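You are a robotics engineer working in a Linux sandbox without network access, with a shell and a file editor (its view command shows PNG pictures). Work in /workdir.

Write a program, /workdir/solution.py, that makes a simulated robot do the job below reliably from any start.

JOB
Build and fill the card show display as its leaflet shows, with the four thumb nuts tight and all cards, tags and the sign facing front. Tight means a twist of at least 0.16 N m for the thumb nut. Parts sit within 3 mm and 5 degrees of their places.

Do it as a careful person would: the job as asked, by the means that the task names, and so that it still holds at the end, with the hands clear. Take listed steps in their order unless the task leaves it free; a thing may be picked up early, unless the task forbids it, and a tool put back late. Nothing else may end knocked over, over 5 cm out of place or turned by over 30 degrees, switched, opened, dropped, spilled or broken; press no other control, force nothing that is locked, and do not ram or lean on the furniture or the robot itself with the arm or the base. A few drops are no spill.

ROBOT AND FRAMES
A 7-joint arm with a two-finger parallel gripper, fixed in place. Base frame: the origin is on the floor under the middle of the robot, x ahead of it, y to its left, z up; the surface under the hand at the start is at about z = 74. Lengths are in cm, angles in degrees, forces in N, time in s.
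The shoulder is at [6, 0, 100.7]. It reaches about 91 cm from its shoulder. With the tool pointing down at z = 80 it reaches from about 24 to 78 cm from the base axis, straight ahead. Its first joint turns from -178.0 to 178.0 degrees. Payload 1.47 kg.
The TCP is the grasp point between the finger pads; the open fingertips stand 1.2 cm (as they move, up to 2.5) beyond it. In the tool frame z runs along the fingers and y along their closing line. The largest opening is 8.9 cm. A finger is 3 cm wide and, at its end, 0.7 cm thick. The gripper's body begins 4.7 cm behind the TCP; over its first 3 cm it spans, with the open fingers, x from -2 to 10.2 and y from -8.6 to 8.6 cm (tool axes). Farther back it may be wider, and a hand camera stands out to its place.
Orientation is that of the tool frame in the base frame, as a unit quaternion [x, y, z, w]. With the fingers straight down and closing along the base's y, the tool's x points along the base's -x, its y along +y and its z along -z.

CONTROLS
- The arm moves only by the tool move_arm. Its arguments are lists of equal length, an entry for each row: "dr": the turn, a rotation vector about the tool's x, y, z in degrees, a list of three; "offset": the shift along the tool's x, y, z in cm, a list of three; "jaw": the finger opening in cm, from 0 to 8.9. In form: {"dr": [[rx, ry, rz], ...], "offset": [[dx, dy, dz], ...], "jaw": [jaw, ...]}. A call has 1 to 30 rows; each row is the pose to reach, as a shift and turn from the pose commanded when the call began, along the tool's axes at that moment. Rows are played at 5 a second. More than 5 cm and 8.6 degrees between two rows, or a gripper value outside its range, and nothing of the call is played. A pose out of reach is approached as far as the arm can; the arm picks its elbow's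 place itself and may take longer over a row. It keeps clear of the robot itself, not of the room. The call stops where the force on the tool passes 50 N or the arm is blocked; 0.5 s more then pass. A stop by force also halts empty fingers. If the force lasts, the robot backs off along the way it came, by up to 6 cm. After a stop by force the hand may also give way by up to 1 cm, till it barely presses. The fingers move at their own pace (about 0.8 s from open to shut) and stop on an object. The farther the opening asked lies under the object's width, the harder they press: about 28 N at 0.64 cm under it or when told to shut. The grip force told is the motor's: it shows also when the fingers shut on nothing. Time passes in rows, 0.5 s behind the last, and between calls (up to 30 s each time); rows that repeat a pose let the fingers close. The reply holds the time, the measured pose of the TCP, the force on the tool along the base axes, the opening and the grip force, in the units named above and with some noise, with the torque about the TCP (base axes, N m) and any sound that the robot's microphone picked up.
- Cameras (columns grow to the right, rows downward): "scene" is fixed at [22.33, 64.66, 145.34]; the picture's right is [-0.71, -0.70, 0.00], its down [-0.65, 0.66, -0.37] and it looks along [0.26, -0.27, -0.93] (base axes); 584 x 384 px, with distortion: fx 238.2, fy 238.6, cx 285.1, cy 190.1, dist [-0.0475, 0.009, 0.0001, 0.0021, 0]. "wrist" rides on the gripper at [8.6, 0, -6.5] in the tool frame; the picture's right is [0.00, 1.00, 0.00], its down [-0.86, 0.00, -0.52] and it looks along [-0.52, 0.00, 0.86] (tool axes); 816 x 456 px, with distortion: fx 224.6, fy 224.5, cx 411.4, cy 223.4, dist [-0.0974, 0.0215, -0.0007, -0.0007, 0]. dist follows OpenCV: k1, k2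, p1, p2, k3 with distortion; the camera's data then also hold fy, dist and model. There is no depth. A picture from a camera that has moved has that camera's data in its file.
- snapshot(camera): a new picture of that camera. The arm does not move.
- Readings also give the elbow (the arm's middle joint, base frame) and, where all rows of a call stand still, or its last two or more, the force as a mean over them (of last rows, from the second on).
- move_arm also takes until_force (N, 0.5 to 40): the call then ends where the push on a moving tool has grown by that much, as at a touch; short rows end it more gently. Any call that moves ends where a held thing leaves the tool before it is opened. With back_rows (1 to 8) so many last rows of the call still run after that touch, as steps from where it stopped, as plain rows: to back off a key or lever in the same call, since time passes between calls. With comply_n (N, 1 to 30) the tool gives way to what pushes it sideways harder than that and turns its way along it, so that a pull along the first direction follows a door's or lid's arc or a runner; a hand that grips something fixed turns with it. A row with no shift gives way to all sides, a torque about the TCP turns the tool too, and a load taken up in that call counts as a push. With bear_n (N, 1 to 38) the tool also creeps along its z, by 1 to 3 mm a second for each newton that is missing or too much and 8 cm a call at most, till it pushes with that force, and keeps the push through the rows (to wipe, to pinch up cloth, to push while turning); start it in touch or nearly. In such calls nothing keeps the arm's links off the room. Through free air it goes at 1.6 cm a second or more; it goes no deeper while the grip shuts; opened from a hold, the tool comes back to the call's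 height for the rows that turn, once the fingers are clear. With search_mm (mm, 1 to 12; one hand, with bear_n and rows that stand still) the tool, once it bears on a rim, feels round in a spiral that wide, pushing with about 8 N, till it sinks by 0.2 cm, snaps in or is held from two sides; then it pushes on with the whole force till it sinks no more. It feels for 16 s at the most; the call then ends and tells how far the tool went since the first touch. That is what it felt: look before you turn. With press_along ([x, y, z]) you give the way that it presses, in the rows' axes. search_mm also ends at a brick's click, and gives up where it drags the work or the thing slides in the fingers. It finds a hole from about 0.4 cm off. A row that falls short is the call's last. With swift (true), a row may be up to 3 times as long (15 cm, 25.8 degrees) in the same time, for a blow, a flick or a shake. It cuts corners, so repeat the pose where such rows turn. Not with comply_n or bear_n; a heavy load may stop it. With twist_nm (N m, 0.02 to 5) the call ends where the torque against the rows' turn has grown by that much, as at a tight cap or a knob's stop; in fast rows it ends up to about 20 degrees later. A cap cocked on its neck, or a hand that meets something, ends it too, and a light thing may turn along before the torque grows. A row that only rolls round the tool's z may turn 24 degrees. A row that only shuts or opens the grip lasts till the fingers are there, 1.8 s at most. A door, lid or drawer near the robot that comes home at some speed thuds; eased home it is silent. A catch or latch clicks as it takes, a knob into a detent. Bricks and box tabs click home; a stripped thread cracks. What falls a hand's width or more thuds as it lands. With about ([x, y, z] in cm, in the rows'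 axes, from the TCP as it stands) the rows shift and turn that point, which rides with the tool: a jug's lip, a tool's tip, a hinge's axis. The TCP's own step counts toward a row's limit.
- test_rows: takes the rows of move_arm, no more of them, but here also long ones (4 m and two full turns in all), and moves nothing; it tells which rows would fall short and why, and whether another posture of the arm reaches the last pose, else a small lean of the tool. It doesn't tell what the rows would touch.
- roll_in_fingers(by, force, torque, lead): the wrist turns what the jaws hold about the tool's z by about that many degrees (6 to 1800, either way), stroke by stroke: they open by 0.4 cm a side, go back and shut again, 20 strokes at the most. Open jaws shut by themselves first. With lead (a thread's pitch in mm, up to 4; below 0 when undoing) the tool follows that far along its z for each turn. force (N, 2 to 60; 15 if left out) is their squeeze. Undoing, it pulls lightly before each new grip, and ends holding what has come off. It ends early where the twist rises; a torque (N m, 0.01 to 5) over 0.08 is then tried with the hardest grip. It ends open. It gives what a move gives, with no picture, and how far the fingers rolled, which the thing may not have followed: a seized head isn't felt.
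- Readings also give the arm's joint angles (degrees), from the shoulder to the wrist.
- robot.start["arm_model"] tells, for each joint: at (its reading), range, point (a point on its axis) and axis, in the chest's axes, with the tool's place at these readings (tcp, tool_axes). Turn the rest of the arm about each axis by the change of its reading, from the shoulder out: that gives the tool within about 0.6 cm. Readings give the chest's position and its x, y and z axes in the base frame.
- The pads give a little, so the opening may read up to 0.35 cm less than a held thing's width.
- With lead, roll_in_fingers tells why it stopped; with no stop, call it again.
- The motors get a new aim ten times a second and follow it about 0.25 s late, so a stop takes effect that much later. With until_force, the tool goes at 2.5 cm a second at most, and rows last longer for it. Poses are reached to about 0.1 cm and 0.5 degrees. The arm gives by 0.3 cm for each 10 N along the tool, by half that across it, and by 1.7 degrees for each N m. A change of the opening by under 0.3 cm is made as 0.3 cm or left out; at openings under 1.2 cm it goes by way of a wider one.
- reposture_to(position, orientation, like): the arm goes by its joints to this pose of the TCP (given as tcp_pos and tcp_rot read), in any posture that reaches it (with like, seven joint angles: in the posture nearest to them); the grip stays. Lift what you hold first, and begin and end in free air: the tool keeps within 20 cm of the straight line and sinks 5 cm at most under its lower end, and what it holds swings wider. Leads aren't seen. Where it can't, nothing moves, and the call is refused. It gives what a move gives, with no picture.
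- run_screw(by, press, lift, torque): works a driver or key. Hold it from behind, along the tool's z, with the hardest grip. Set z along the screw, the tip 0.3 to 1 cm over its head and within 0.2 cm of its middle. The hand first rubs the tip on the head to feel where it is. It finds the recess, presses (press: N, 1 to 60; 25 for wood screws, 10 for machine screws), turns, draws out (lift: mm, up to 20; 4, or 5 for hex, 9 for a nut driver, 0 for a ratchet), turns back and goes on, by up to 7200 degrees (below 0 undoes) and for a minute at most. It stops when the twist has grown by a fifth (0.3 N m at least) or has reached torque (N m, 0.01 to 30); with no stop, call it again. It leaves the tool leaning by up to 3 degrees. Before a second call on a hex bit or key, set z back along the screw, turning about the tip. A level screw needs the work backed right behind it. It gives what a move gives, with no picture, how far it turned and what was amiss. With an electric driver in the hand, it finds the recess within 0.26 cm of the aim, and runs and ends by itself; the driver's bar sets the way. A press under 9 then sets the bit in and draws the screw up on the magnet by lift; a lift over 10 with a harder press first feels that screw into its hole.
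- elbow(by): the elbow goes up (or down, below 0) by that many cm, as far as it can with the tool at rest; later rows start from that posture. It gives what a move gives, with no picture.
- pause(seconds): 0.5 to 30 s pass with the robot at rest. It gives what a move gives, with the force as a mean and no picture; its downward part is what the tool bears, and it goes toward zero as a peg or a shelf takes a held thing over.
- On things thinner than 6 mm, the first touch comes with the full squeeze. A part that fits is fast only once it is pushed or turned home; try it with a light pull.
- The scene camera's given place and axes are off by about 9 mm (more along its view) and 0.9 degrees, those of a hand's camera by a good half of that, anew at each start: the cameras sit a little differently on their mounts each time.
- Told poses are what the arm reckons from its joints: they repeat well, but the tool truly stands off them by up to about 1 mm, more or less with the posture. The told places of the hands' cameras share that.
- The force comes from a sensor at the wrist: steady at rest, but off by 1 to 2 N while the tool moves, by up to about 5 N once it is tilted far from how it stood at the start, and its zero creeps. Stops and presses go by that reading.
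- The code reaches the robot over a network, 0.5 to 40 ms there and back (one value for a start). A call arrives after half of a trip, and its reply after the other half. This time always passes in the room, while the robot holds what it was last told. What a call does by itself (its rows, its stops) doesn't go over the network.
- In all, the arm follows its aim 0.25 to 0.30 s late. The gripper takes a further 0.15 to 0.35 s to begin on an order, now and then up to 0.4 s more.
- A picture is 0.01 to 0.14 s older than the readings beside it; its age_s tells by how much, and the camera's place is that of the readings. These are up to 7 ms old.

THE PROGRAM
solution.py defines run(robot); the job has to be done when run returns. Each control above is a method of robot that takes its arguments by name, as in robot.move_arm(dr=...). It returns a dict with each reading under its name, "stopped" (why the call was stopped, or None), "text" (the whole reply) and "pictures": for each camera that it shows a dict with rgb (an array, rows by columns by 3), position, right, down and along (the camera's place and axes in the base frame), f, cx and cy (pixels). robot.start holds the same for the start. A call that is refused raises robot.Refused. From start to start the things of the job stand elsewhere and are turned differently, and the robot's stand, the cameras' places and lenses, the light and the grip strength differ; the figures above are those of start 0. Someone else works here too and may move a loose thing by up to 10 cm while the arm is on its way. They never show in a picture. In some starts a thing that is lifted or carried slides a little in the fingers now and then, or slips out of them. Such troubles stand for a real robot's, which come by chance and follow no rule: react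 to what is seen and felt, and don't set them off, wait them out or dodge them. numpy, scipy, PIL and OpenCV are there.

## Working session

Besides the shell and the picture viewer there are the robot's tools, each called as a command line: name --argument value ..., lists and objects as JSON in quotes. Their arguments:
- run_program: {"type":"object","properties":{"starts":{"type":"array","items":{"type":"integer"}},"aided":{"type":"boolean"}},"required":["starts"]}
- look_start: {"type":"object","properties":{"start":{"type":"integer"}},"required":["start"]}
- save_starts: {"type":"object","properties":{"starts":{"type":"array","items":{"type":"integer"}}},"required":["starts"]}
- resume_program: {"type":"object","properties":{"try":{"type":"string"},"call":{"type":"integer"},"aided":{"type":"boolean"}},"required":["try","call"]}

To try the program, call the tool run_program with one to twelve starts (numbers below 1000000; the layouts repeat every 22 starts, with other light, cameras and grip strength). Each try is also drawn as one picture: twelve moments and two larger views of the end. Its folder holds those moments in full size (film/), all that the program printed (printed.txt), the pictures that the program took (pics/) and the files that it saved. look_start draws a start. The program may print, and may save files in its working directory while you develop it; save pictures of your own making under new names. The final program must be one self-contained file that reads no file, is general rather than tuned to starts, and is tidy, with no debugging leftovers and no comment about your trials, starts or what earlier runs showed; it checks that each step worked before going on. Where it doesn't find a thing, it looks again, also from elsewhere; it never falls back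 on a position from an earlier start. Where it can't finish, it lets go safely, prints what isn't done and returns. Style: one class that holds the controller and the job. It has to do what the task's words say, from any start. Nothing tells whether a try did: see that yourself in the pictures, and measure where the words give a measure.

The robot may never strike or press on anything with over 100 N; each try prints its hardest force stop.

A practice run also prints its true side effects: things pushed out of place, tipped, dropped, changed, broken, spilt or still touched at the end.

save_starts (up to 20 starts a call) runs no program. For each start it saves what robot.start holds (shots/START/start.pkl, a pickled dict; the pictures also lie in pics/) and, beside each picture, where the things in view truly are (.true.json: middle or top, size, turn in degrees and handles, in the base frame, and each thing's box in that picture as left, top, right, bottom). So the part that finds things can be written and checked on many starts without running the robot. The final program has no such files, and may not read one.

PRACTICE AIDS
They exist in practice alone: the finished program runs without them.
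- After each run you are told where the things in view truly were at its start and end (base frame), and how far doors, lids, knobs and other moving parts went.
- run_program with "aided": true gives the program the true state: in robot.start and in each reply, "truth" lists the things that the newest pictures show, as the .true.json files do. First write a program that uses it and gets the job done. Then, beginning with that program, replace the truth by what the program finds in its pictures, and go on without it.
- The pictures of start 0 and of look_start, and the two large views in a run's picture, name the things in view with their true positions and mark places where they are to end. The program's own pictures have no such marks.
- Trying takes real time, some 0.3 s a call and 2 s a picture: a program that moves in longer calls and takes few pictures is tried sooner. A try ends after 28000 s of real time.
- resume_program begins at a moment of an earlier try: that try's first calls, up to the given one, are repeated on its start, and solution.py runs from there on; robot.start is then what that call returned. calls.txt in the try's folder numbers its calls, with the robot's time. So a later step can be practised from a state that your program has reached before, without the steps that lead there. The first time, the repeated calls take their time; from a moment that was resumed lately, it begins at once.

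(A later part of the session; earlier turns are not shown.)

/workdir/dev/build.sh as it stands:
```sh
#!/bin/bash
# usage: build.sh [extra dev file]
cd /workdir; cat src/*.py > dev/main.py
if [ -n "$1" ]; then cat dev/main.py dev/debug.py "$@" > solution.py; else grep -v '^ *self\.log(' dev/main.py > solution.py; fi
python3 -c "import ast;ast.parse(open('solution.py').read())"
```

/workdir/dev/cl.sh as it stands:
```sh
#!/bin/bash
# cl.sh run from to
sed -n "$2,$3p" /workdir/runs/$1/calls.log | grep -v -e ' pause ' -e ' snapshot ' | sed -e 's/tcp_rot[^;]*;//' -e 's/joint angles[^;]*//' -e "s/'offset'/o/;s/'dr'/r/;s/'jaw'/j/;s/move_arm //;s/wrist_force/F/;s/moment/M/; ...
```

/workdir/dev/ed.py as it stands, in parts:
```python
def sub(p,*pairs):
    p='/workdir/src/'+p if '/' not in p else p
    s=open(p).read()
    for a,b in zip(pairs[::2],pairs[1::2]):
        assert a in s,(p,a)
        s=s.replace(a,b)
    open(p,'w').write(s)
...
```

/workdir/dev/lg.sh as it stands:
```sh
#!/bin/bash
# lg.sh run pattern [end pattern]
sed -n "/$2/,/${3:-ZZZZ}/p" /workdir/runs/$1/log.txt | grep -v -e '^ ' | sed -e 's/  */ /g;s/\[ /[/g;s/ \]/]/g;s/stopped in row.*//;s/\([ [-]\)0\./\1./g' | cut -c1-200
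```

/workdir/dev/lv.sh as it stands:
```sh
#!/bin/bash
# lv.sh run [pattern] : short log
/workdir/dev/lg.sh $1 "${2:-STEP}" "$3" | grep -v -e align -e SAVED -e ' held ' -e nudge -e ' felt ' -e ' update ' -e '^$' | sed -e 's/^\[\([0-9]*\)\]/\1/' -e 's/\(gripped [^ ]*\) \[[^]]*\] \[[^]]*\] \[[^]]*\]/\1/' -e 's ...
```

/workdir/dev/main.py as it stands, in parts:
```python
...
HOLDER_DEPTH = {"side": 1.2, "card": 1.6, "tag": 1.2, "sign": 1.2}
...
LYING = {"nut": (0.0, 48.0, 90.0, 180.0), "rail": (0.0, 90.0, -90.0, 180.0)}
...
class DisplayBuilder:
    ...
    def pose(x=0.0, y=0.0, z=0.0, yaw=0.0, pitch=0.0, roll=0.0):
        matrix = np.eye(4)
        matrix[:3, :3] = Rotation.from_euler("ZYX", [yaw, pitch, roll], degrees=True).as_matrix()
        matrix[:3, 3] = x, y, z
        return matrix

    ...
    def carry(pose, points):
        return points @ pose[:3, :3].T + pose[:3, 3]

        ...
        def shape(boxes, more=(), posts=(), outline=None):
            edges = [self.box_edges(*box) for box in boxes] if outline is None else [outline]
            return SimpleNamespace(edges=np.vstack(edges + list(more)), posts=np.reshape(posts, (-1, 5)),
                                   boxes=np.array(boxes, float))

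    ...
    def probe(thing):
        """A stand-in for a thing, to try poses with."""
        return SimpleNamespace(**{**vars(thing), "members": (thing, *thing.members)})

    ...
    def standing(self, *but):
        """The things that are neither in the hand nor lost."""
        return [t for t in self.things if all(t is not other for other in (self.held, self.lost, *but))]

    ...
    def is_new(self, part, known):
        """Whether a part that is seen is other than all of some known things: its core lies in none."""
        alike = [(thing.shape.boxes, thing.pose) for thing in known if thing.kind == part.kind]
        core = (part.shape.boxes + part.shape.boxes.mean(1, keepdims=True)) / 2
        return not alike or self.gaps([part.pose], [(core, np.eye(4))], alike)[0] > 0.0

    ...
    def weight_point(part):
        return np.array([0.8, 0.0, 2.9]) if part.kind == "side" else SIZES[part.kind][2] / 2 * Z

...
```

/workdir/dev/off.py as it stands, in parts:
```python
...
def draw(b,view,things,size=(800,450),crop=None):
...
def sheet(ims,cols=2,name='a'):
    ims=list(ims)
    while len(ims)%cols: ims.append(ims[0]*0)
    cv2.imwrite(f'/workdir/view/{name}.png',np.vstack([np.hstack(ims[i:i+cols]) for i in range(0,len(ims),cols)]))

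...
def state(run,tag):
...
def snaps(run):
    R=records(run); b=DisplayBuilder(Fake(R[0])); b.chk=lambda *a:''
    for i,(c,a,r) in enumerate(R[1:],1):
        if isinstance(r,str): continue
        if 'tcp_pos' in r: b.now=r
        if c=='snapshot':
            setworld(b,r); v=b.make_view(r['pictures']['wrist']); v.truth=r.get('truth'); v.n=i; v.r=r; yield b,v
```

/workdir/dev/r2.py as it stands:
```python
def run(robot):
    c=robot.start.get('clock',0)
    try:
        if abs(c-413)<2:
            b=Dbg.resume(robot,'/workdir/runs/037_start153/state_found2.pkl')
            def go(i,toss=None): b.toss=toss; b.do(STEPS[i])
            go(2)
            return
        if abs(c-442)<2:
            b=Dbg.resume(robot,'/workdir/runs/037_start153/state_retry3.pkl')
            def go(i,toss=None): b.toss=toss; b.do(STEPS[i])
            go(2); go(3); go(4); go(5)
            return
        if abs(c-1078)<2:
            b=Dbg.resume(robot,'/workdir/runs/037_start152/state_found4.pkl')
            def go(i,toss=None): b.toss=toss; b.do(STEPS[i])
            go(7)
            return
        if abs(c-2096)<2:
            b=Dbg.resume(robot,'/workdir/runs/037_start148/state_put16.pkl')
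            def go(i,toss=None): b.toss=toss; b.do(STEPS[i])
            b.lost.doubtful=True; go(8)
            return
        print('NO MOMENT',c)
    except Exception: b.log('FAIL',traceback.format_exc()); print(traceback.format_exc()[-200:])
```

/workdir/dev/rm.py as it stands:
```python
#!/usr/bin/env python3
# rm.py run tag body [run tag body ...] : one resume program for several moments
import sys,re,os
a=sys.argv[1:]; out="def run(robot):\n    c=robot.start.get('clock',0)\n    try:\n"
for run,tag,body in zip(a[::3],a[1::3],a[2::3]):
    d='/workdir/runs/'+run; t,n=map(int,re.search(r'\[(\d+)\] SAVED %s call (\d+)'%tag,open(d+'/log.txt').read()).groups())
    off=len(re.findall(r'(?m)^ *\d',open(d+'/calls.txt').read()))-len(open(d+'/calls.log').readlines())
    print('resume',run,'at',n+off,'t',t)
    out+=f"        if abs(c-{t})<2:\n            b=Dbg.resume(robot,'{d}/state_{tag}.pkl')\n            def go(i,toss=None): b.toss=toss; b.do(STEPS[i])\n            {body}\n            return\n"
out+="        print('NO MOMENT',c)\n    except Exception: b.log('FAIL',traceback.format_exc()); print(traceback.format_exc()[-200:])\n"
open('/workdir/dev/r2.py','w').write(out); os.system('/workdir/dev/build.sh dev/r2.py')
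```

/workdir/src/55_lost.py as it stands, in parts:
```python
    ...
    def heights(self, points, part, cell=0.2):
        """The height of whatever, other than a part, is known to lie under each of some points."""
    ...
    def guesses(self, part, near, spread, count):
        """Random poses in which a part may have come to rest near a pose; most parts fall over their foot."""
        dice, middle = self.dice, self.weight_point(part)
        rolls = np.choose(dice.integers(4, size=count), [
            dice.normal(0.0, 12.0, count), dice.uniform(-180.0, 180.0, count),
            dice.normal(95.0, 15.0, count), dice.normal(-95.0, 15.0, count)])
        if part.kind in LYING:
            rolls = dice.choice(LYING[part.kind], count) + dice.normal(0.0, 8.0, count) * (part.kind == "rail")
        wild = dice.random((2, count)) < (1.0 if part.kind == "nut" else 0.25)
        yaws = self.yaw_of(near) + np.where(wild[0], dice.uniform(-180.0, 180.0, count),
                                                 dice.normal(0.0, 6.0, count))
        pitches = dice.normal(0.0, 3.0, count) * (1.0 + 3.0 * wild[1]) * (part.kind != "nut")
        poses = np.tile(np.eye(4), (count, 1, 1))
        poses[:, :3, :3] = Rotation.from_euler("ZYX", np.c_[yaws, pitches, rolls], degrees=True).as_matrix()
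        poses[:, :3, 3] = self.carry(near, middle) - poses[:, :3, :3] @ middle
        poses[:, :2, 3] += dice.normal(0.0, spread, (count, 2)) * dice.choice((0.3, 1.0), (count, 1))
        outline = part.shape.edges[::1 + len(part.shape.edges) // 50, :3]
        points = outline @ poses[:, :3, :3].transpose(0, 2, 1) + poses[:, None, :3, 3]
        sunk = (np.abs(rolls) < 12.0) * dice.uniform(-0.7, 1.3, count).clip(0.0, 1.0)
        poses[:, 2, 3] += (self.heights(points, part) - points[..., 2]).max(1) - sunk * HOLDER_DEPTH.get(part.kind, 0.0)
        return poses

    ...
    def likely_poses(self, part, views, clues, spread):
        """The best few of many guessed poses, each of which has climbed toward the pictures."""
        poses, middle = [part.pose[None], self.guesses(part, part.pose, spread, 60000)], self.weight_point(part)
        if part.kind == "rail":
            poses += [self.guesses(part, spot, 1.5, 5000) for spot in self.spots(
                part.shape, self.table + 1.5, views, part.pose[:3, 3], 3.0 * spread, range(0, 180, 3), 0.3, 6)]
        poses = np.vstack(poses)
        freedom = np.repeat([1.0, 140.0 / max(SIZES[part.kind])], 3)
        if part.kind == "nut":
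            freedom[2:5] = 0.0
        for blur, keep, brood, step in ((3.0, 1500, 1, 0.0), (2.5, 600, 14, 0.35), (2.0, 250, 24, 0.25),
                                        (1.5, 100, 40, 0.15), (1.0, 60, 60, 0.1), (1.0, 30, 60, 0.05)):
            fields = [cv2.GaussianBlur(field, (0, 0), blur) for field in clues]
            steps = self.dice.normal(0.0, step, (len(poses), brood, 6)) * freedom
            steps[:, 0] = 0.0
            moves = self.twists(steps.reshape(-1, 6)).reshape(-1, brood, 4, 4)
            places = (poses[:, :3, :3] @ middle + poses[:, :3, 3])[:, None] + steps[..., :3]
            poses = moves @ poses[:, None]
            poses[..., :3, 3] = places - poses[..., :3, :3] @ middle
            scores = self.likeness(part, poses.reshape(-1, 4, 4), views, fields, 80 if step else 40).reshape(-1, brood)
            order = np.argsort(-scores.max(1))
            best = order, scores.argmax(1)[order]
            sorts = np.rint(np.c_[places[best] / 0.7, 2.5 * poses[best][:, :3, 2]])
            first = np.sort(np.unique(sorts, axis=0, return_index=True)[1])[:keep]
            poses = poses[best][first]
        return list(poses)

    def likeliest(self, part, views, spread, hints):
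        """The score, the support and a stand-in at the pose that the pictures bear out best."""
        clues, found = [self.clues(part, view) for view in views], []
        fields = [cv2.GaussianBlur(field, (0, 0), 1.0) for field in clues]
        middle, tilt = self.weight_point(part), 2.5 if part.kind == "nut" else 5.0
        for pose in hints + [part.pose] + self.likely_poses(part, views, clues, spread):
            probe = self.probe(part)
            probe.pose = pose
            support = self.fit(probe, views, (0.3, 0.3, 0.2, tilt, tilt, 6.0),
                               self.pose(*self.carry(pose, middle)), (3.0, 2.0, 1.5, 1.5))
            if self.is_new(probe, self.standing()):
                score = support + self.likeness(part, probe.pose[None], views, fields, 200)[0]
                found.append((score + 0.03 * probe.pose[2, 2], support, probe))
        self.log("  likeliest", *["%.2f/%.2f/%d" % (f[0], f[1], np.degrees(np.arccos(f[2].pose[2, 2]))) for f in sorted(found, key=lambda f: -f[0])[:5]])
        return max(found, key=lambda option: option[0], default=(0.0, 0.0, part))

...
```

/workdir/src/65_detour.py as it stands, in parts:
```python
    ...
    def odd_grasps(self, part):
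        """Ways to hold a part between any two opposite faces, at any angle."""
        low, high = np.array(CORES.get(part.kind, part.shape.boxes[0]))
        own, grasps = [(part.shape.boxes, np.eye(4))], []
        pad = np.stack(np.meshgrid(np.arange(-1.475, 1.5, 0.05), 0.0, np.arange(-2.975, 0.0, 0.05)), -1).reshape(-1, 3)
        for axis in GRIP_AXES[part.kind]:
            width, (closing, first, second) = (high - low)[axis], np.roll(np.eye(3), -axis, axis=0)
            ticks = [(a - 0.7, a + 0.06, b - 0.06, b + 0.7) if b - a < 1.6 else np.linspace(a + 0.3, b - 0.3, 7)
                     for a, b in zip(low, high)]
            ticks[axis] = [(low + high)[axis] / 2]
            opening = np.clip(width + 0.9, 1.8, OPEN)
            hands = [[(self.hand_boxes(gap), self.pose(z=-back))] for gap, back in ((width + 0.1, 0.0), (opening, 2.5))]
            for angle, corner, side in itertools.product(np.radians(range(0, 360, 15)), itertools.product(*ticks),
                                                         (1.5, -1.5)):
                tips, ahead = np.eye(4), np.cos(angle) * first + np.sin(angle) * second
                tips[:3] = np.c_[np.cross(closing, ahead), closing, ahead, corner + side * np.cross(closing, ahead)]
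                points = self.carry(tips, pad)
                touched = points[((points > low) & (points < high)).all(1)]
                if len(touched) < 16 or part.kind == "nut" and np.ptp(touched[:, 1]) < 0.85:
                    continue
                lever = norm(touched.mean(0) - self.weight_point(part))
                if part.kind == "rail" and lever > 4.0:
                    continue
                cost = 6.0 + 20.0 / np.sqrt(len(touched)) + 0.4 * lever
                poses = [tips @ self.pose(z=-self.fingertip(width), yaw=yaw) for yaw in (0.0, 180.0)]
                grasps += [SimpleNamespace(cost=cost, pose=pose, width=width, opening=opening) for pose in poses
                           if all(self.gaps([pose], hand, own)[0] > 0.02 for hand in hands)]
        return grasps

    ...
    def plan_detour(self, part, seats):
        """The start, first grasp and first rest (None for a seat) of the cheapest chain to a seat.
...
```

```bash
cd /workdir; dev/cl.sh 042_start159 326 338 330; echo; dev/cl.sh 042_start159 461 469 420; awk -F'[][]' '$2>=600 && $2<=700' runs/042_start159/log.txt | grep -v align | cut -c1-200
```

```text
326 follow {o: (16, [-0.57, -0.53, 3.01]), r: (16, [0.03, -0.03, -89.94]), j: (16, 8.9)} | t: 722.8 ; p: [44.99, 27.49, 87.36] ;  F: [1.5, 1.2, 0.1] ; M: [-0.18, 0.23, 0.01] ; w: 8.9 ; ff: 0.0 ; 
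329 follow {o: (22, [0.86, 12.54, 5.43]), r: (22, [-0.01, -0.04, 94.64]), j: (22, 4.1)} | t: 733.3 ; p: [57.49, 26.02, 81.9] ;  F: [1.5, 1.2, 0.6] ; M: [-0.17, 0.22, 0.0] ; w: 4.13 ; ff: 0.2 ; 
332 follow {o: (3, [-0.04, 0.04, 2.2]), r: (3, [0.04, 0.0, -0.02]), j: (3, 4.1)} | t: 735.6 ; p: [57.45, 25.95, 79.69] ;  F: [1.4, 1.0, 0.2] ; M: [-0.14, 0.22, 0.0] ; w: 4.13 ; ff: 0.1 ; 
333 follow {o: (7, [0.0, -0.02, 2.05]), r: (7, [0.04, -0.0, -0.02]), j: (7, 4.1), 'until_force': 6.0} | t: 737.5 ; p: [57.46, 25.95, 77.74] ;  F: [1.7, 1.1, 0.7] ; M: [-0.15, 0.27, 0.01] ; w: 4.13 ; ff: 0.0 ; 
334 follow {o: (2, [-0.0, -0.02, 0.03]), r: (2, [0.04, -0.0, -0.02]), j: (2, 4.1), 'until_force': 7.0} | t: 738.5 ; p: [57.47, 26.07, 77.62] ;  F: [1.5, 1.1, 0.3] ; M: [-0.14, 0.25, 0.01] ; w: 4.13 ; ff: 0.0 ; 
335 set_jaw {o: (2, [0.0, 0.0, 0.0]), r: (2, [0.0, 0.0, 0.0]), j: (2, 0.0)} | t: 740.3 ; p: [57.46, 26.07, 77.62] ;  F: [1.3, 1.1, 0.4] ; mean force: [1.46, 1.1, 0.31] ; M: [-0.15, 0.21, 0.01] ; w: 0.0 ; ff: 15.1 ; 
336 set_jaw {o: (2, [0.0, 0.0, 0.0]), r: (2, [0.0, 0.0, 0.0]), j: (2, 4.1)} | t: 742.2 ; p: [57.46, 26.07, 77.62] ;  F: [1.4, 1.0, 0.4] ; mean force: [1.51, 1.09, 0.33] ; M: [-0.14, 0.22, 0.01] ; w: 4.03 ; ff: 0.0 ; 
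337 follow {o: (5, [0.0, 0.0, -4.0]), r: (5, [-0.0, -0.0, 0.0]), j: (5, 4.1)} | t: 743.8 ; p: [57.52, 26.02, 81.73] ;  F: [1.3, 1.1, 0.4] ; M: [-0.15, 0.2, 0.01] ; w: 4.03 ; ff: 0.1 ; 
338 follow {o: (6, [0.05, 0.01, -4.07]), r: (6, [0.0, 0.02, 0.01]), j: (6, 4.1)} | t: 745.6 ; p: [57.57, 25.98, 85.74] ;  F: [1.4, 1.0, 0.2] ; M: [-0.13, 0.21, 0.01] ; w: 4.03 ; ff: 0.0 ; 

461 follow {o: (23, [21.91, 23.08, 10.62]), r: (23, [6.24, -14.04, 50.85]), j: (23, 3.4)} | t: 1266.6 ; p: [46.67, 24.96, 80.92] ;  F: [1.5, 0.2, 0.9] ; M: [-0.06, 0.17, 0.08] ; w: 3.52 ; ff: 0.1 ; 
464 follow {o: (3, [-0.04, 0.04, 2.22]), r: (3, [-0.0, -0.05, 0.12]), j: (3, 3.4)} | t: 1268.9 ; p: [46.23, 25.4, 78.78] ;  F: [1.7, 0.2, 1.0] ; M: [-0.05, 0.22, 0.07] ; w: 3.52 ; ff: 0.1 ; 
465 follow {o: (5, [0.01, 0.01, 1.31]), r: (5, [-0.0, -0.05, 0.12]), j: (5, 3.4), 'until_force': 6.0} | t: 1270.5 ; p: [46.05, 25.63, 77.52] ;  F: [1.9, 0.0, 1.3] ; M: [-0.04, 0.23, 0.07] ; w: 3.52 ; ff: 0.0 ; 
466 set_jaw {o: (2, [0.0, 0.0, 0.0]), r: (2, [0.0, 0.0, 0.0]), j: (2, 0.0)} | t: 1271.9 ; p: [46.3, 25.55, 77.86] ;  F: [2.2, 0.4, 1.8] ; mean force: [2.07, -0.63, 4.45] ; M: [-0.11, 0.25, 0.1] ; w: 0.0 ; ff: 20.3 ; ; stops so far: 1, the hardest at 50 N ; stopped in row 1: the force on the tool passed its limit at 50 N (the readings are from after the stop); the commanded pose is now the measured one
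467 set_jaw {o: (2, [0.0, 0.0, 0.0]), r: (2, [0.0, 0.0, 0.0]), j: (2, 3.4)} | t: 1273.5 ; p: [46.31, 25.57, 77.86] ;  F: [1.6, 0.5, 1.0] ; mean force: [1.81, 0.29, 1.45] ; M: [-0.09, 0.19, 0.07] ; w: 3.39 ; ff: 0.1 ; ; stops so far: 1, the hardest at 50 N
468 follow {o: (5, [0.0, -0.0, -4.0]), r: (5, [-0.0, 0.0, 0.0]), j: (5, 3.4)} | t: 1275.0 ; p: [46.99, 24.69, 81.76] ;  F: [1.5, 0.4, 1.2] ; M: [-0.08, 0.18, 0.06] ; w: 3.39 ; ff: 0.0 ; ; stops so far: 1, the hardest at 50 N
469 follow {o: (6, [-0.97, 0.03, -3.9]), r: (6, [0.0, 0.0, 0.0]), j: (6, 3.4)} | t: 1276.8 ; p: [46.96, 24.72, 85.75] ;  F: [1.5, 0.6, 1.1] ; M: [-0.11, 0.18, 0.07] ; w: 3.39 ; ff: 0.0 ; ; stops so far: 1, the hardest at 50 N
[629]   roll ['', 'fingers rolled: 900.0', 'strokes: 6'] [  -0.04    0.01    2.94 -131.19  122.57   -0.54]
[654]   roll ['', 'fingers rolled: 118.0', 'strokes: 3', 'stopped: the twist at the wrist rose to the torque asked for'] [ -0.05  -0.03   2.89 178.42  21.02   0.36]
[657]   tight True [1.8 0.5 0.6] [-0.13  0.26 -0.25]
[663]   stance lower left nut 0.897 0.021 T:25.3 -30.2 -5.6 tilt 0 !!
[663] SAVED lower_left_nut call 299
[663] STEP lower right nut
[663] pick None [0.   0.   2.74] [-0. -0.  1.] 2.5 4.1
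[669]   update nut 0.818 0.757 [ 0.01 -0.06 -0.01 -0.    0.   -0.  ]
[674]   gripped 2.3 [1.36 0.97 0.42] [-0.08  0.23  0.  ] [ 0.07 -0.04  0.04 -0.05 -0.25 -0.13] [ 18.3  17.4   4.7 130.3  -2.8  32.6  -4.9]
[676]   lifted 2.3 [ 1.5  0.7 -0.3] [-0.09  0.24 -0.01] T:-2.1 -4.9 -1.4 tilt 0 !!
[680] SAVED retry1 call 307
[680] RETRY it slipped out of the fingers []
[682] LOST nut [44.32 23.84 75.78]
[700] loose nut [0.89 0.87 0.87 0.86 0.85 0.71 0.36 0.33]
[700]   likeliest 1.51/0.87/0 1.50/0.86/1 1.50/0.85/1 1.50/0.85/2 1.13/0.53/44
```

```bash
cd /workdir; cat > /tmp/a.py <<'E'
import sys; sys.path.insert(0,'/workdir/dev')
from off import *
ims=[]
for b,v in snaps('042_start159'):
    if v.n in range(328,335) or v.n in range(461,466) or v.n in range(338,341) or v.n in range(469,472):
        nuts=[t for t in b.things if t.kind=='nut' and t.carrier is None]
        print(v.n,b.now['clock'],[np.round(t.pose[:3,3],2) for t in nuts],[(t['centre'],t['tilt']) for t in v.truth if 'nut' in t['name']])
        ims.append(draw(b,v,nuts,size=(700,400),crop='all'))
sheet(ims[:6])
E
python3 /tmp/a.py
```

```text
328 723.8 [array([57.53, 26.05, 74.93]), array([44.32, 23.84, 89.53]), array([46.27, 13.12, 74.92])] [([46.3, 13.1, 75.6], 0)]
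331 734.3 [array([57.53, 26.05, 74.93]), array([44.97, 26.86, 74.03]), array([46.27, 13.12, 74.92])] [([46.3, 13.1, 75.6], 0)]
463 1267.7 [array([44.97, 26.86, 74.03])] [([41.2, 27.4, 81.3], 0)]
```

View /workdir/view/a.png

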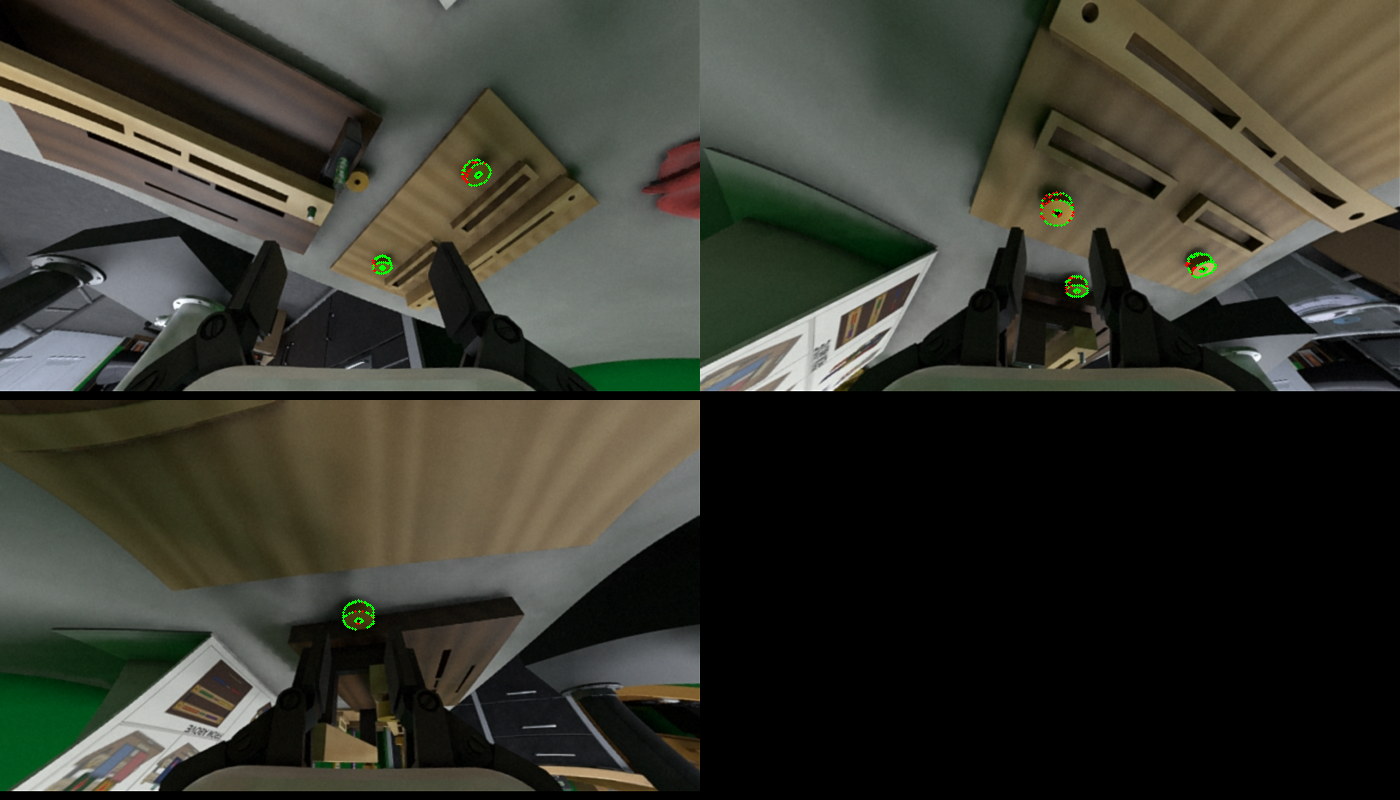

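```bash
cd /workdir; cat dev/ed.py; cat > /tmp/e.py <<'E'
import sys; sys.path.insert(0,'/workdir/dev')
from ed import *
sub('55_lost.py',
'''        poses[:, :3, :3] = Rotation.from_euler("ZYX", np.c_[yaws, pitches, rolls], degrees=True).as_matrix()
''','''        on_edge = dice.choice((0.0, 90.0, -90.0), count, p=(0.7, 0.15, 0.15)) * (part.kind not in LYING)
        poses[:, :3, :3] = (Rotation.from_euler("ZYX", np.c_[yaws, pitches, rolls], degrees=True)
                            * Rotation.from_rotvec(np.outer(on_edge, Y), degrees=True)).as_matrix()
''',
'''        sunk = (np.abs(rolls) < 12.0) * dice.uniform(-0.7, 1.3, count).clip(0.0, 1.0)
        poses[:, 2, 3] += (self.heights(points, part) - points[..., 2]).max(1) - sunk * HOLDER_DEPTH.get(part.kind, 0.0)
''','''        sunk = (np.abs(rolls) < 12.0) * dice.uniform(-0.7, 1.3, count).clip(0.0, 1.0) * HOLDER_DEPTH.get(part.kind, 0.0)
        ground = np.maximum(self.table, self.heights(points, part) - sunk[:, None])
        poses[:, 2, 3] += (ground - points[..., 2]).max(1)
''',
'''            if self.is_new(probe, self.standing()):
                score =''','''            lowest = self.carry(probe.pose, part.shape.edges[:, :3])[:, 2].min()
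            if lowest > self.table - 0.6 and self.is_new(probe, self.standing()):
                score =''',
'poses, middle = [part.pose[None], self.guesses(part, part.pose, spread, 60000)]','poses, middle = [part.pose[None], self.guesses(part, part.pose, spread, 80000)]')
sub('65_detour.py','''if len(touched) < 16 or part.kind == "nut" and np.ptp(touched[:, 1]) < 0.85:''','''if len(touched) < 16 or part.kind == "nut" and (len(touched) < 120 or np.ptp(touched[:, 1]) < 0.85):''')
E
python3 /tmp/e.py
cat > /tmp/a.py <<'E'
import sys; sys.path.insert(0,'/workdir/dev')
from off import *
b=state('042_start159','upper_left_nut')
nut=[t for t in b.things if t.kind=='nut' and t.name is None][0]
t=time.time(); p=b.plan_detour(nut,[]); print(time.time()-t)
if p: print(p[0].tool is not None,p[0].pose[:3,3],nut.pose[:3,3],p[1].pose[:3,3],p[1].cost)
b=state('042_start159','retry11'); part=b.lost
V={}
for bb,v in snaps('042_start159'):
    if 1064<v.n<1110: V[v.n]=v
print(list(V))
ks=list(V)
for sel,sp in ((ks[:3],5.0),(ks[6:10],14.0)):
  for rep in range(2):
    t=time.time(); sc,su,pr=b.likeliest(part,[V[k] for k in sel],sp,[]); print(sc,su,b.carry(pr.pose,b.weight_point(pr)),pr.pose[2,:3],time.time()-t)
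E
python3 /tmp/a.py
```

```text
def sub(p,*pairs):
    p='/workdir/src/'+p if '/' not in p else p
    s=open(p).read()
    for a,b in zip(pairs[::2],pairs[1::2]):
        assert a in s,(p,a)
        s=s.replace(a,b)
    open(p,'w').write(s)
def cut(p,start,end,new):
    p='/workdir/src/'+p if '/' not in p else p
    s=open(p).read(); a=s.index(start); b=s.index(end,a+1) if end else len(s)
    open(p,'w').write(s[:a]+new+s[b:])
6.17769980430603
[1069, 1072, 1075, 1078, 1081, 1084, 1088, 1091, 1094, 1097, 1101, 1104, 1107]
  likeliest 1.30/0.82/90 1.29/0.83/89 1.27/0.81/89 1.13/0.70/90 1.10/0.67/89
1.3003429245643845 0.8185654008438819 [33.65 45.96 78.05] [ 1.    0.   -0.01] 5.420792579650879
  likeliest 1.34/0.86/90 1.34/0.86/90 1.26/0.80/89 1.09/0.66/89 1.08/0.67/89
1.3427475379763827 0.8601694915254238 [33.65 45.96 78.05] [ 1.  0. -0.] 5.411351680755615
  likeliest 1.19/0.88/89 1.18/0.86/89 1.18/0.86/90 1.18/0.86/90 1.00/0.71/88
1.1870079066267591 0.875 [33.58 46.01 78.08] [-1.  0.  0.] 6.905056476593018
  likeliest 1.19/0.87/89 1.19/0.87/90 1.18/0.87/90 1.18/0.87/90 1.18/0.86/89
1.1866677105556958 0.8746355685131195 [33.58 46.01 78.05] [-1.  0.  0.] 6.7947096824646
```

```bash
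cd /workdir; cat > /tmp/e.py <<'E'
import sys; sys.path.insert(0,'/workdir/dev')
from ed import *
sub('65_detour.py','''            ticks = [(a - 0.7, a + 0.06, b - 0.06, b + 0.7) if b - a < 1.6 else np.linspace(a + 0.3, b - 0.3, 7)
                     for a, b in zip(low, high)]
''','''            ticks = [np.r_[a - 0.7, np.linspace(a + 0.06, b - 0.06, 2 + (b - a > 0.9)), b + 0.7] if b - a < 1.6
                     else np.linspace(a + 0.3, b - 0.3, 7) for a, b in zip(low, high)]
''',
'''if len(touched) < 16 or part.kind == "nut" and (len(touched) < 120 or np.ptp(touched[:, 1]) < 0.85):''','''if len(touched) < 16 or part.kind == "nut" and np.ptp(touched[:, 1]) < 0.85:''',
'''cost = 6.0 + 20.0 / np.sqrt(len(touched)) + 0.4 * lever''','''cost = 6.0 + 20.0 / np.sqrt(len(touched)) + 0.4 * lever + 40.0 * (part.kind == "nut" and len(touched) < 120)''')
E
python3 /tmp/e.py
cat > /tmp/a.py <<'E'
import sys; sys.path.insert(0,'/workdir/dev')
from off import *
b=state('042_start159','upper_left_nut')
nut=[t for t in b.things if t.kind=='nut' and t.name is None][0]
t=time.time(); p=b.plan_detour(nut,[]); print(time.time()-t)
if p: print(p[0].tool is not None,p[0].pose[:3,3],nut.pose[:3,3],p[1].pose[:3,3],p[1].cost)
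E
python3 /tmp/a.py
python3 dev/rm.py 042_start159 retry11 "b.do(STEPS[17]); b.look_over()" 042_start159 upper_left_nut "go(7)"
```

```text
  plan 184 70:5.5+18 w2.5 l-14 53:0.6+18 w2.5 l-14 0.01
6.607172250747681
False [44.97 26.86 74.03] [44.97 26.86 74.03] [ 0.   -1.65  3.02] 7.515845035392546
resume 042_start159 at 1064 t 2557
resume 042_start159 at 460 t 1255
```

resume_program --try "042_start159" --call 1064 --aided true

```text
start 159: the program ran to its end; ended at 2818 s after 145 calls; force stops 1, the hardest at 50 N; side effects: none; picture: runs/043_start159/film.png
truly, at the start (base frame, cm): display plinth middle [30.3, 34.4, 75.1], turned -38.0 degrees; slotted rail middle [60.0, 12.1, 76.0], turned 48.0 degrees; slotted rail middle [66.3, 10.7, 76.0], turned 44.0 degrees; stepped side middle [50.8, 11.1, 80.3], turned -42.0 degrees; stepped side middle [60.2, 21.4, 80.3], turned -42.0 degrees; red card slab middle [7.0, 66.6, 81.7], turned -45.0 degrees; blue card slab middle [-2.7, 56.8, 81.7], turned -45.0 degrees; yellow card slab middle [13.4, 73.1, 81.7], turned -45.0 degrees; green card slab middle [3.7, 63.3, 81.7], turned -45.0 degrees; purple card slab middle [10.2, 69.9, 81.7], turned -45.0 degrees; orange card slab middle [0.5, 60.0, 81.7], turned -45.0 degrees; white price tag middle [10.0, 52.6, 77.0], turned -45.0 degrees; pink price tag middle [14.2, 56.9, 77.0], turned -45.0 degrees; teal price tag middle [5.8, 48.3, 77.0], turned -45.0 degrees; display sign middle [19.7, 62.7, 76.4], turned -45.0 degrees; thumb nut middle [46.3, 13.1, 75.6], turned -158.0 degrees
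truly, at the end (base frame, cm): display plinth middle [30.3, 34.4, 75.1], turned -38.0 degrees; slotted rail middle [34.8, 40.1, 83.5], turned 142.0 degrees; slotted rail middle [31.0, 35.4, 79.5], turned 142.0 degrees; stepped side middle [43.0, 29.8, 80.2], turned -38.0 degrees; stepped side middle [22.8, 45.6, 80.2], turned -38.0 degrees; red card slab middle [22.4, 34.9, 81.4], turned -38.0 degrees; blue card slab middle [32.7, 26.9, 81.4], turned -38.0 degrees; yellow card slab middle [25.9, 39.4, 85.8], turned -38.0 degrees; green card slab middle [36.2, 31.4, 85.8], turned -38.0 degrees; purple card slab middle [29.7, 44.1, 89.8], turned -38.0 degrees; orange card slab middle [39.9, 36.0, 89.8], turned -38.0 degrees; white price tag middle [27.5, 30.9, 77.3], turned -38.0 degrees; pink price tag middle [31.1, 35.4, 81.7], turned -38.0 degrees; teal price tag middle [34.9, 40.0, 85.7], turned -38.0 degrees; display sign middle [25.3, 28.0, 76.7], turned -38.0 degrees; thumb nut middle [41.1, 27.4, 81.3], turned -6.0 degrees
```

```bash
cd /workdir; W=200 dev/lv.sh 043_start159 | head -60; cat runs/043_start159/printed.txt | tail -5
```

```text
2557 STEP purple card
2557 LOST purple card [26.4 50.79 81.83]
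2575 likeliest 1.35/0.89/90 1.33/0.88/89 1.31/0.85/90 1.25/0.80/91 1.03/0.66/89
2595 likeliest 1.26/0.85/90 1.26/0.85/90 1.26/0.85/89 1.25/0.84/90 1.00/0.63/89
2595 print False [.22 -.01 .09 .12]
2611 print True [-.03 .49 .21 .33]
2611 found .847 90 T:0.0 -.1 .0 tilt 90 !!
2611 plan 48 21:4.7+21 w0.6 l15 20:21.7+21 w0.6 l-75 .0
2611 pick purple card [-6.47 . 5.99] [-.26 .01 .97] .6 1.8
2626 gripped .64 [12.7 28. 46.1 113.2 -6.8 44.7 -76.9]
2629 lifted .64 T:-.0 -.0 .1 tilt 90 !!
2650 rim -.025 T:0.0 -.0 .1 tilt 0
2657 tap [. .] -.544
2661 home [-. .05 .01 .26 -.19 -.]
2671 stance purple card .795 .893 T:-.0 .4 .0 tilt 4 !!
2687 stance purple card .863 .691 T:0.0 .3 .0 tilt 3 !!
2703 stance purple card .948 .32 T:0.0 .2 .0 tilt 2
2717 stance purple card .973 -.103 T:0.1 -.1 -.0 tilt 0
2717 TILTS 
2717 STEP purple card
2720 stance purple card .986 -.096 T:0.1 -.1 -.0 tilt 0
2720 STEP orange card
2723 stance orange card .878 .148 T:0.1 .1 -.0 tilt 0
2723 STEP yellow card
2727 stance yellow card .932 -.094 T:-.0 -.1 .0 tilt 0
2727 STEP green card
2730 stance green card .905 -.021 T:0.1 -.1 -.0 tilt 0
2730 STEP red card
2734 stance red card .946 -.038 T:0.0 -.1 .0 tilt 0
2734 STEP blue card
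2737 stance blue card .986 .058 T:0.0 .0 .1 tilt 0
2737 STEP sign
2756 stance sign .882 .04 T:0.1 .0 .0 tilt 0
2756 STEP teal tag
2771 stance teal tag .901 .025 T:0.2 .0 .0 tilt 0
2771 STEP pink tag
2794 stance pink tag .588 -.138 T:0.1 -.1 .0 tilt 0
2794 STEP white tag
2818 stance white tag .843 .001 T:0.0 -.1 .0 tilt 0
2818 END []
```

resume_program --try "042_start159" --call 460 --aided true

```text
start 159: the program ran to its end; ended at 1692 s after 130 calls; force stops 0; side effects: none; picture: runs/044_start159/film.png
truly, at the start (base frame, cm): display plinth middle [30.3, 34.4, 75.1], turned -38.0 degrees; slotted rail middle [60.0, 12.1, 76.0], turned 48.0 degrees; slotted rail middle [66.3, 10.7, 76.0], turned 44.0 degrees; stepped side middle [50.8, 11.1, 80.3], turned -42.0 degrees; stepped side middle [60.2, 21.4, 80.3], turned -42.0 degrees; red card slab middle [7.0, 66.6, 81.7], turned -45.0 degrees; blue card slab middle [-2.7, 56.8, 81.7], turned -45.0 degrees; yellow card slab middle [13.4, 73.1, 81.7], turned -45.0 degrees; green card slab middle [3.7, 63.3, 81.7], turned -45.0 degrees; purple card slab middle [10.2, 69.9, 81.7], turned -45.0 degrees; orange card slab middle [0.5, 60.0, 81.7], turned -45.0 degrees; white price tag middle [10.0, 52.6, 77.0], turned -45.0 degrees; pink price tag middle [14.2, 56.9, 77.0], turned -45.0 degrees; teal price tag middle [5.8, 48.3, 77.0], turned -45.0 degrees; display sign middle [19.7, 62.7, 76.4], turned -45.0 degrees; thumb nut middle [46.3, 13.1, 75.6], turned -158.0 degrees
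truly, at the end (base frame, cm): display plinth middle [30.3, 34.4, 75.1], turned -38.0 degrees; slotted rail middle [34.8, 40.0, 83.5], turned 142.0 degrees; slotted rail middle [31.0, 35.4, 79.5], turned 142.0 degrees; stepped side middle [43.0, 29.7, 80.2], turned -38.0 degrees; stepped side middle [22.8, 45.5, 80.2], turned -38.0 degrees; red card slab middle [7.0, 66.6, 81.7], turned -45.0 degrees; blue card slab middle [-2.7, 56.8, 81.7], turned -45.0 degrees; yellow card slab middle [13.4, 73.1, 81.7], turned -45.0 degrees; green card slab middle [3.7, 63.3, 81.7], turned -45.0 degrees; purple card slab middle [10.2, 69.9, 81.7], turned -45.0 degrees; orange card slab middle [0.5, 60.0, 81.7], turned -45.0 degrees; white price tag middle [10.0, 52.6, 77.0], turned -45.0 degrees; pink price tag middle [14.2, 56.9, 77.0], turned -45.0 degrees; teal price tag middle [5.8, 48.3, 77.0], turned -45.0 degrees; display sign middle [19.7, 62.7, 76.4], turned -45.0 degrees; thumb nut middle [41.1, 27.4, 81.3], turned -7.0 degrees
```

```bash
cd /workdir; W=170 dev/lv.sh 044_start159 | head -40
```

```text
1255 STEP upper right nut
1255 plan 184 70:5.5+18 w2.5 l-14 53:0.6+18 w2.5 l-14 .009
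1255 pick None [. -1.65 3.02] [.26 -.01 .97] 2.5 3.4
1275 gripped 2.43 [22.2 22. 5.7 124.2 20. 38.8 62.8]
1277 lifted 2.43 T:-2.7 2.9 5.2 tilt 0 !!
1281 RETRY it slipped out of the fingers []
1283 LOST nut [57.34 21.38 75.78]
1300 loose nut [.9 .9 .43 .41 .41 .14 .05 .]
1300 likeliest 1.74/0.90/1 1.74/0.90/1 1.73/0.89/0 1.73/0.88/0 1.72/0.88/0
1323 likeliest 1.59/0.82/0 1.57/0.80/0 1.57/0.80/0 1.56/0.79/1 1.05/0.44/46
1323 found .818 0 T:-14.2 -5.5 5.7 tilt 0 !!
1323 pick None [. . 2.74] [. . 1.] 2.5 4.1
1341 gripped 2.5 [22.3 29.3 2.1 111. -1.6 39.8 66.1]
1343 lifted 2.5 T:-14.2 -5.5 4.3 tilt 0 !!
1348 RETRY it slipped out of the fingers []
1350 LOST nut [51.01 27.28 75.78]
1367 loose nut [.7 .5 .5 .12 . . . .]
1367 likeliest 1.31/0.82/1 .94/0.70/0 .93/0.55/179 .88/0.49/92 .83/0.45/88
1390 likeliest 1.59/0.87/0 1.59/0.87/0 1.58/0.86/0 1.07/0.53/46 1.07/0.53/46
1390 found .874 0 T:7.1 -2.4 4.3 tilt 0 !!
1390 plan 186 64:1.8+18 w2.5 l-14 49:0.6+18 w2.5 l-14 .013
1390 pick None [. 1.65 2.58] [.26 -. .97] 2.5 3.4
1416 gripped 2.3 [19.2 30.1 13.6 108. 8.7 49.6 58.7]
1418 lifted 2.3 T:7.2 -2.5 3.0 tilt 0 !!
1441 LOST nut [66.83 16.7 75.78]
1456 loose nut [.88 .43 .43 .42 .21 .16 .11 .09]
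1456 likeliest 1.74/0.90/0 1.73/0.89/1 1.72/0.88/0 1.71/0.88/0 1.28/0.56/179
1484 likeliest 1.61/0.86/0 1.61/0.86/0 1.60/0.85/0 1.57/0.82/0 1.57/0.82/0
1484 found .859 0 T:23.1 -15.6 5.6 tilt 0 !!
1484 pick None [. . 2.74] [. -. 1.] 2.5 4.1
1499 gripped 2.4 [2.7 45.5 16.7 84.9 -15.3 51.9 12.6]
1502 lifted 2.3 T:23.0 -15.7 4.3 tilt 0 !!
1519 rim -.073 T:0.7 -6.5 -5.5 tilt 0 !!
1524 tap [. .] -.409
1525 home [-.01 .04 .59 .04 .03 .33]
1596 roll ['', 'fingers rolled: 1150.0', 'strokes: 7'] [-.01 -.02 3.03 -95.98 151.6 .9]
1658 roll ['', 'fingers rolled: 900.0', 'strokes: 6'] [-.15 -.08 2.71 -96.07 151.27 -.9]
1683 roll ['', 'fingers rolled: 122.0', 'strokes: 3', 'stopped: the twist at the wrist rose to the torque asked for'] [-.09 -.01 2.63 178.91 -19.8 .9]
1685 tight True [2.3 .6 .5] [.08 .25 -.27]
1692 stance upper right nut .932 .061 T:-3.6 -4.7 -4.0 tilt 0 !!
```

```bash
cd /workdir; W=120 dev/lv.sh 042_start159 "STEP right side" "STEP lower rail" | cut -c1-100 | head -45; W=120 dev/lv.sh 042_start164 "STEP left side" "STEP right side" | cut -c1-100| head -45; grep -e "held" -e " felt" runs/042_start164/log.txt | head -8
```

```text
146 STEP right side
146 pick None [2.7 -. 6.89] [-. . 1.] 1.2 2.8
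159 gripped 1.22 [35.5 16.3 -20.3 124.4 8.9 40.6 -38.8]
162 lifted 1.22 T:-.3 -.0 -.9 tilt 8 !!
175 rim 1.4 T:-.2 -.0 -.9 tilt 8 !!
187 swung -6.0 [.91 .93 1.45]
193 rim .504 T:0.1 -.0 -.1 tilt 6 !!
207 swung -4.75 [.08 .05 .02]
213 rim .064 T:0.3 -.0 -.1 tilt 1
225 swung -.25 [.04 .01 -.03]
230 tap [. .] -.023
238 tap [.12 .] -.044
245 tap [-.12 .] -.037
252 tap [. .1] .036
260 tap [. -.1] -.02
268 tap [.12 .1] -.007
274 tap [.12 -.1] -.047
281 tap [-.12 .1] -.037
286 tap [-.12 -.1] -.066
301 rim -.018 T:0.3 .0 -.0 tilt 0
313 swung .0 [-.02 -. -.02]
321 tap [. .] -.002
328 tap [.12 .] -.012
333 tap [-.12 .] -.002
339 tap [. .1] -.022
347 tap [. -.1] -.019
355 tap [.12 .1] -.015
364 tap [.12 -.1] -.005
372 tap [-.12 .1] .015
378 tap [-.12 -.1] -.032
387 tap [.24 .] .016
395 tap [-.24 .] -.562
398 home [-.32 -.05 .01 -.22 .36 -.13]
414 stance right side .763 .001 T:-.0 -.1 -.0 tilt 0
414 STEP lower rail
79 STEP left side
79 pick None [2.7 -. 6.89] [.01 -. 1.] 1.2 2.8
91 gripped 1.22 [-1.3 31. -33.9 107.2 22.3 48.5 -48.1]
94 lifted 1.22 T:0.4 -.1 .1 tilt 0 !!
113 rim -.092 T:0.4 -.0 .1 tilt 0 !!
120 tap [. .] -.012
126 tap [.12 .] -.023
135 tap [-.12 .] -.012
142 tap [. .1] -.018
149 tap [. -.1] -.017
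154 tap [.12 .1] .013
160 tap [.12 -.1] -.027
165 tap [-.12 .1] -.102
172 tap [-.12 -.1] -.027
186 rim -.03 T:0.4 -.0 .0 tilt 0
198 swung .25 [-.05 -.01 -.03]
205 tap [. .] -.045
211 tap [.12 .] .001
217 tap [-.12 .] -.083
222 tap [. .1] -.011
229 tap [. -.1] .001
235 tap [.12 .1] -.035
241 tap [.12 -.1] -.015
249 tap [-.12 .1] -.035
254 tap [-.12 -.1] .006
259 tap [.24 .] -.041
266 tap [-.24 .] -.524
269 home [-.28 .04 -. .17 .27 -.03]
283 stance left side .71 .006 T:0.1 .0 .0 tilt 0
283 STEP right side
[102]   held T:0.4 0.0 0.1 tilt 0 !!
[113]   felt T:0.4 -0.0 -0.0 tilt 0 !!
[198]   felt T:0.3 0.0 0.0 tilt 5 !!
[305]   held T:0.2 0.0 0.1 tilt 1
[315]   felt T:0.2 -0.0 0.0 tilt 1
[371]   held T:0.3 0.0 0.1 tilt 0
[495]   held T:-14.7 38.0 -8.6 tilt 0 !!
[503]   felt T:-14.9 37.5 -7.3 tilt 0 !!
```

```bash
cd /workdir; awk '/STEP upper rail/,/STEP upper left nut/' runs/042_start164/log.txt | grep -v -e SAVED | cut -c1-140 | sed 's/  */ /g' | head -90
```

```text
[879] STEP upper rail
[879] pick None [0. 0. 2.93] [-0.02 0.16 0.99] 2.8 4.4
[884] update rail 0.948 1.0 [ 0.21 0.24 -0.02 2.14 -0.19 0.09]
[889] gripped 2.81 [ 0.03 -0.04 0.51] [-0.03 -0.01 0. ] [ 0.01 0.02 -0.01 -0.12 -0. 0.03] [-29.9 46.7 -31.8 87.4 31.5 65. -82.
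[891] lifted 2.81 [ 0. 0.2 -0.7] [-0.02 0.01 -0.01] T:0.1 -0.1 0.0 tilt 10 !!
[899] align plinth 0.942 0.812 [ 0.12 -0.08 0.02 -0.51 -0.22 -0.06]
[901] held T:0.1 0.0 -0.1 tilt 1
[901] watch 0.733 0.75 [-0.26 -0.05 -0.27 0.02 1.65 -0.02] T:0.1 0.0 -0.1 tilt 1
[901] align plinth 0.951 0.795 [-0.08 0.02 0.04 -0.5 -0.17 0.01]
[910] watch 0.642 0.375 [-0. -0.02 0.03 0. 0.31 -0.13] T:0.2 0.1 0.2 tilt 0
[910] tap [0. 0. 0.] 0.172 0.13 T:0.2 0.1 0.2 tilt 0
[922] watch 0.719 0.25 [ 0.01 -0.02 0.12 -0.01 -0.77 -0.11] T:0.3 0.1 0.2 tilt 0
[922] tap [0.12 0. 0. ] 0.046 0.098 T:0.3 0.1 0.1 tilt 0
[931] tap [-0.12 0. 0. ] 0.066 0.044 T:0.3 0.1 0.1 tilt 0
[937] tap [0. 0.1 0. ] 0.086 0.044 T:0.2 0.1 0.1 tilt 0
[946] tap [ 0. -0.1 0. ] 0.065 0.011 T:0.3 0.2 0.1 tilt 0
[955] tap [0. 0. 0.4] 0.075 0.011 T:0.3 0.1 0.1 tilt 0
[962] tap [ 0. 0. -0.4] 0.075 0.012 T:0.3 0.1 0.1 tilt 0
[971] tap [0.12 0.1 0. ] 0.084 0.049 T:0.2 0.1 0.1 tilt 0
[979] tap [ 0.12 -0.1 0. ] 0.065 0.011 T:0.3 0.1 0.1 tilt 0
[986] tap [-0.12 0.1 0. ] 0.064 0.047 T:0.3 0.2 0.1 tilt 0
[994] tap [-0.12 -0.1 0. ] 0.085 0.009 T:0.2 0.1 0.1 tilt 0
[1002] tap [0.12 0. 0.4 ] 0.065 0.028 T:0.3 0.1 0.1 tilt 0
[1010] tap [ 0.12 0. -0.4 ] 0.075 0.009 T:0.3 0.2 0.1 tilt 0
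[1015] tap [-0.12 0. 0.4 ] 0.075 0.009 T:0.3 0.1 0.1 tilt 0
[1021] tap [-0.12 0. -0.4 ] 0.064 0.047 T:0.3 0.1 0.1 tilt 0
[1030] tap [0. 0.1 0.4] 0.085 0.045 T:0.3 0.2 0.1 tilt 0
[1038] tap [ 0. 0.1 -0.4] 0.095 0.045 T:0.2 0.1 0.1 tilt 0
[1047] tap [ 0. -0.1 0.4] 0.085 0.045 T:0.3 0.2 0.1 tilt 0
[1055] tap [ 0. -0.1 -0.4] 0.075 0.045 T:0.3 0.1 0.1 tilt 0
[1061] tap [0.24 0. 0. ] 0.065 0.045 T:0.3 0.1 0.1 tilt 0
[1070] tap [-0.24 0. 0. ] 0.075 0.045 T:0.3 0.2 0.1 tilt 0
[1078] tap [0.12 0.1 0.4 ] 0.084 0.047 T:0.3 0.2 0.1 tilt 0
[1087] tap [ 0.12 0.1 -0.4 ] 0.065 0.046 T:0.3 0.1 0.1 tilt 0
[1096] tap [ 0.12 -0.1 0.4 ] 0.055 0.011 T:0.3 0.1 0.1 tilt 0
[1101] tap [ 0.12 -0.1 -0.4 ] 0.074 0.03 T:0.3 0.2 0.1 tilt 0
[1103] RETRY it doesn't go onto its studs []
[1110] align plinth 0.945 0.85 [ 0.07 -0.01 0.04 -0.55 -0.2 -0.06]
[1113] held T:0.2 0.2 0.1 tilt 0
[1113] watch 0.84 1.0 [ 0.3 0.02 0.12 -0.01 -0.53 -0.05] T:0.2 0.2 0.1 tilt 0
[1113] align plinth 0.951 0.82 [-0.08 0.02 0.02 -0.59 -0.15 0.04]
[1124] watch 0.817 0.75 [ 0.01 -0.01 -0.04 0. -0.17 0.07] T:0.0 0.1 -0.1 tilt 0
[1124] tap [0. 0. 0.] 0.633 0.055 T:0.0 0.1 -0.0 tilt 0
[1130] home [ 0. 0.07 0.04 -0.13 -0.57 0.3 ] [-0.4 0. 0.1] [ 0.05 -0.01 0. ]
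[1136] align plinth 0.905 0.702 [ 0.06 0.02 0.08 -0.66 -0.44 0.11]
[1136] stance upper rail 0.874 0.004 T:-0.0 0.1 0.0 tilt 0
[1136] STEP upper left nut
```

```bash
cd /workdir; dev/build.sh; python3 dev/lint.py | grep -v "no doc"; wc -l solution.py; grep -n -e "truth" -e "self\.log" -e "open(" -e "self\.chk" -e "self\.fm" -e traceback -e pickle solution.py; awk 'length>120' solution.py | wc -l; cp solution.py dev/clean_045.py; md5sum solution.py
```

```text
long 1880 124 cost = 6.0 + 20.0 / np.sqrt(len(touched)) + 0.4 * lever + 40
2212 lines; 0 double blanks
2211 solution.py
1
71a2dd1471f7d233c2d70f3218bbf5b7  solution.py
```

```bash
cd /workdir; cat > /tmp/e.py <<'E'
import sys; sys.path.insert(0,'/workdir/dev')
from ed import *
sub('65_detour.py','''                cost = 6.0 + 20.0 / np.sqrt(len(touched)) + 0.4 * lever + 40.0 * (part.kind == "nut" and len(touched) < 120)
''','''                shallow = part.kind == "nut" and len(touched) < 120
                cost = 6.0 + 20.0 / np.sqrt(len(touched)) + 0.4 * lever + 40.0 * shallow
''')
E
python3 /tmp/e.py; dev/build.sh; python3 dev/lint.py | grep -v "no doc"; cp solution.py dev/clean_045.py; md5sum solution.py
```

```text
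2213 lines; 0 double blanks
5705c389f2eff10c73752ea4ec148b8f  solution.py
```

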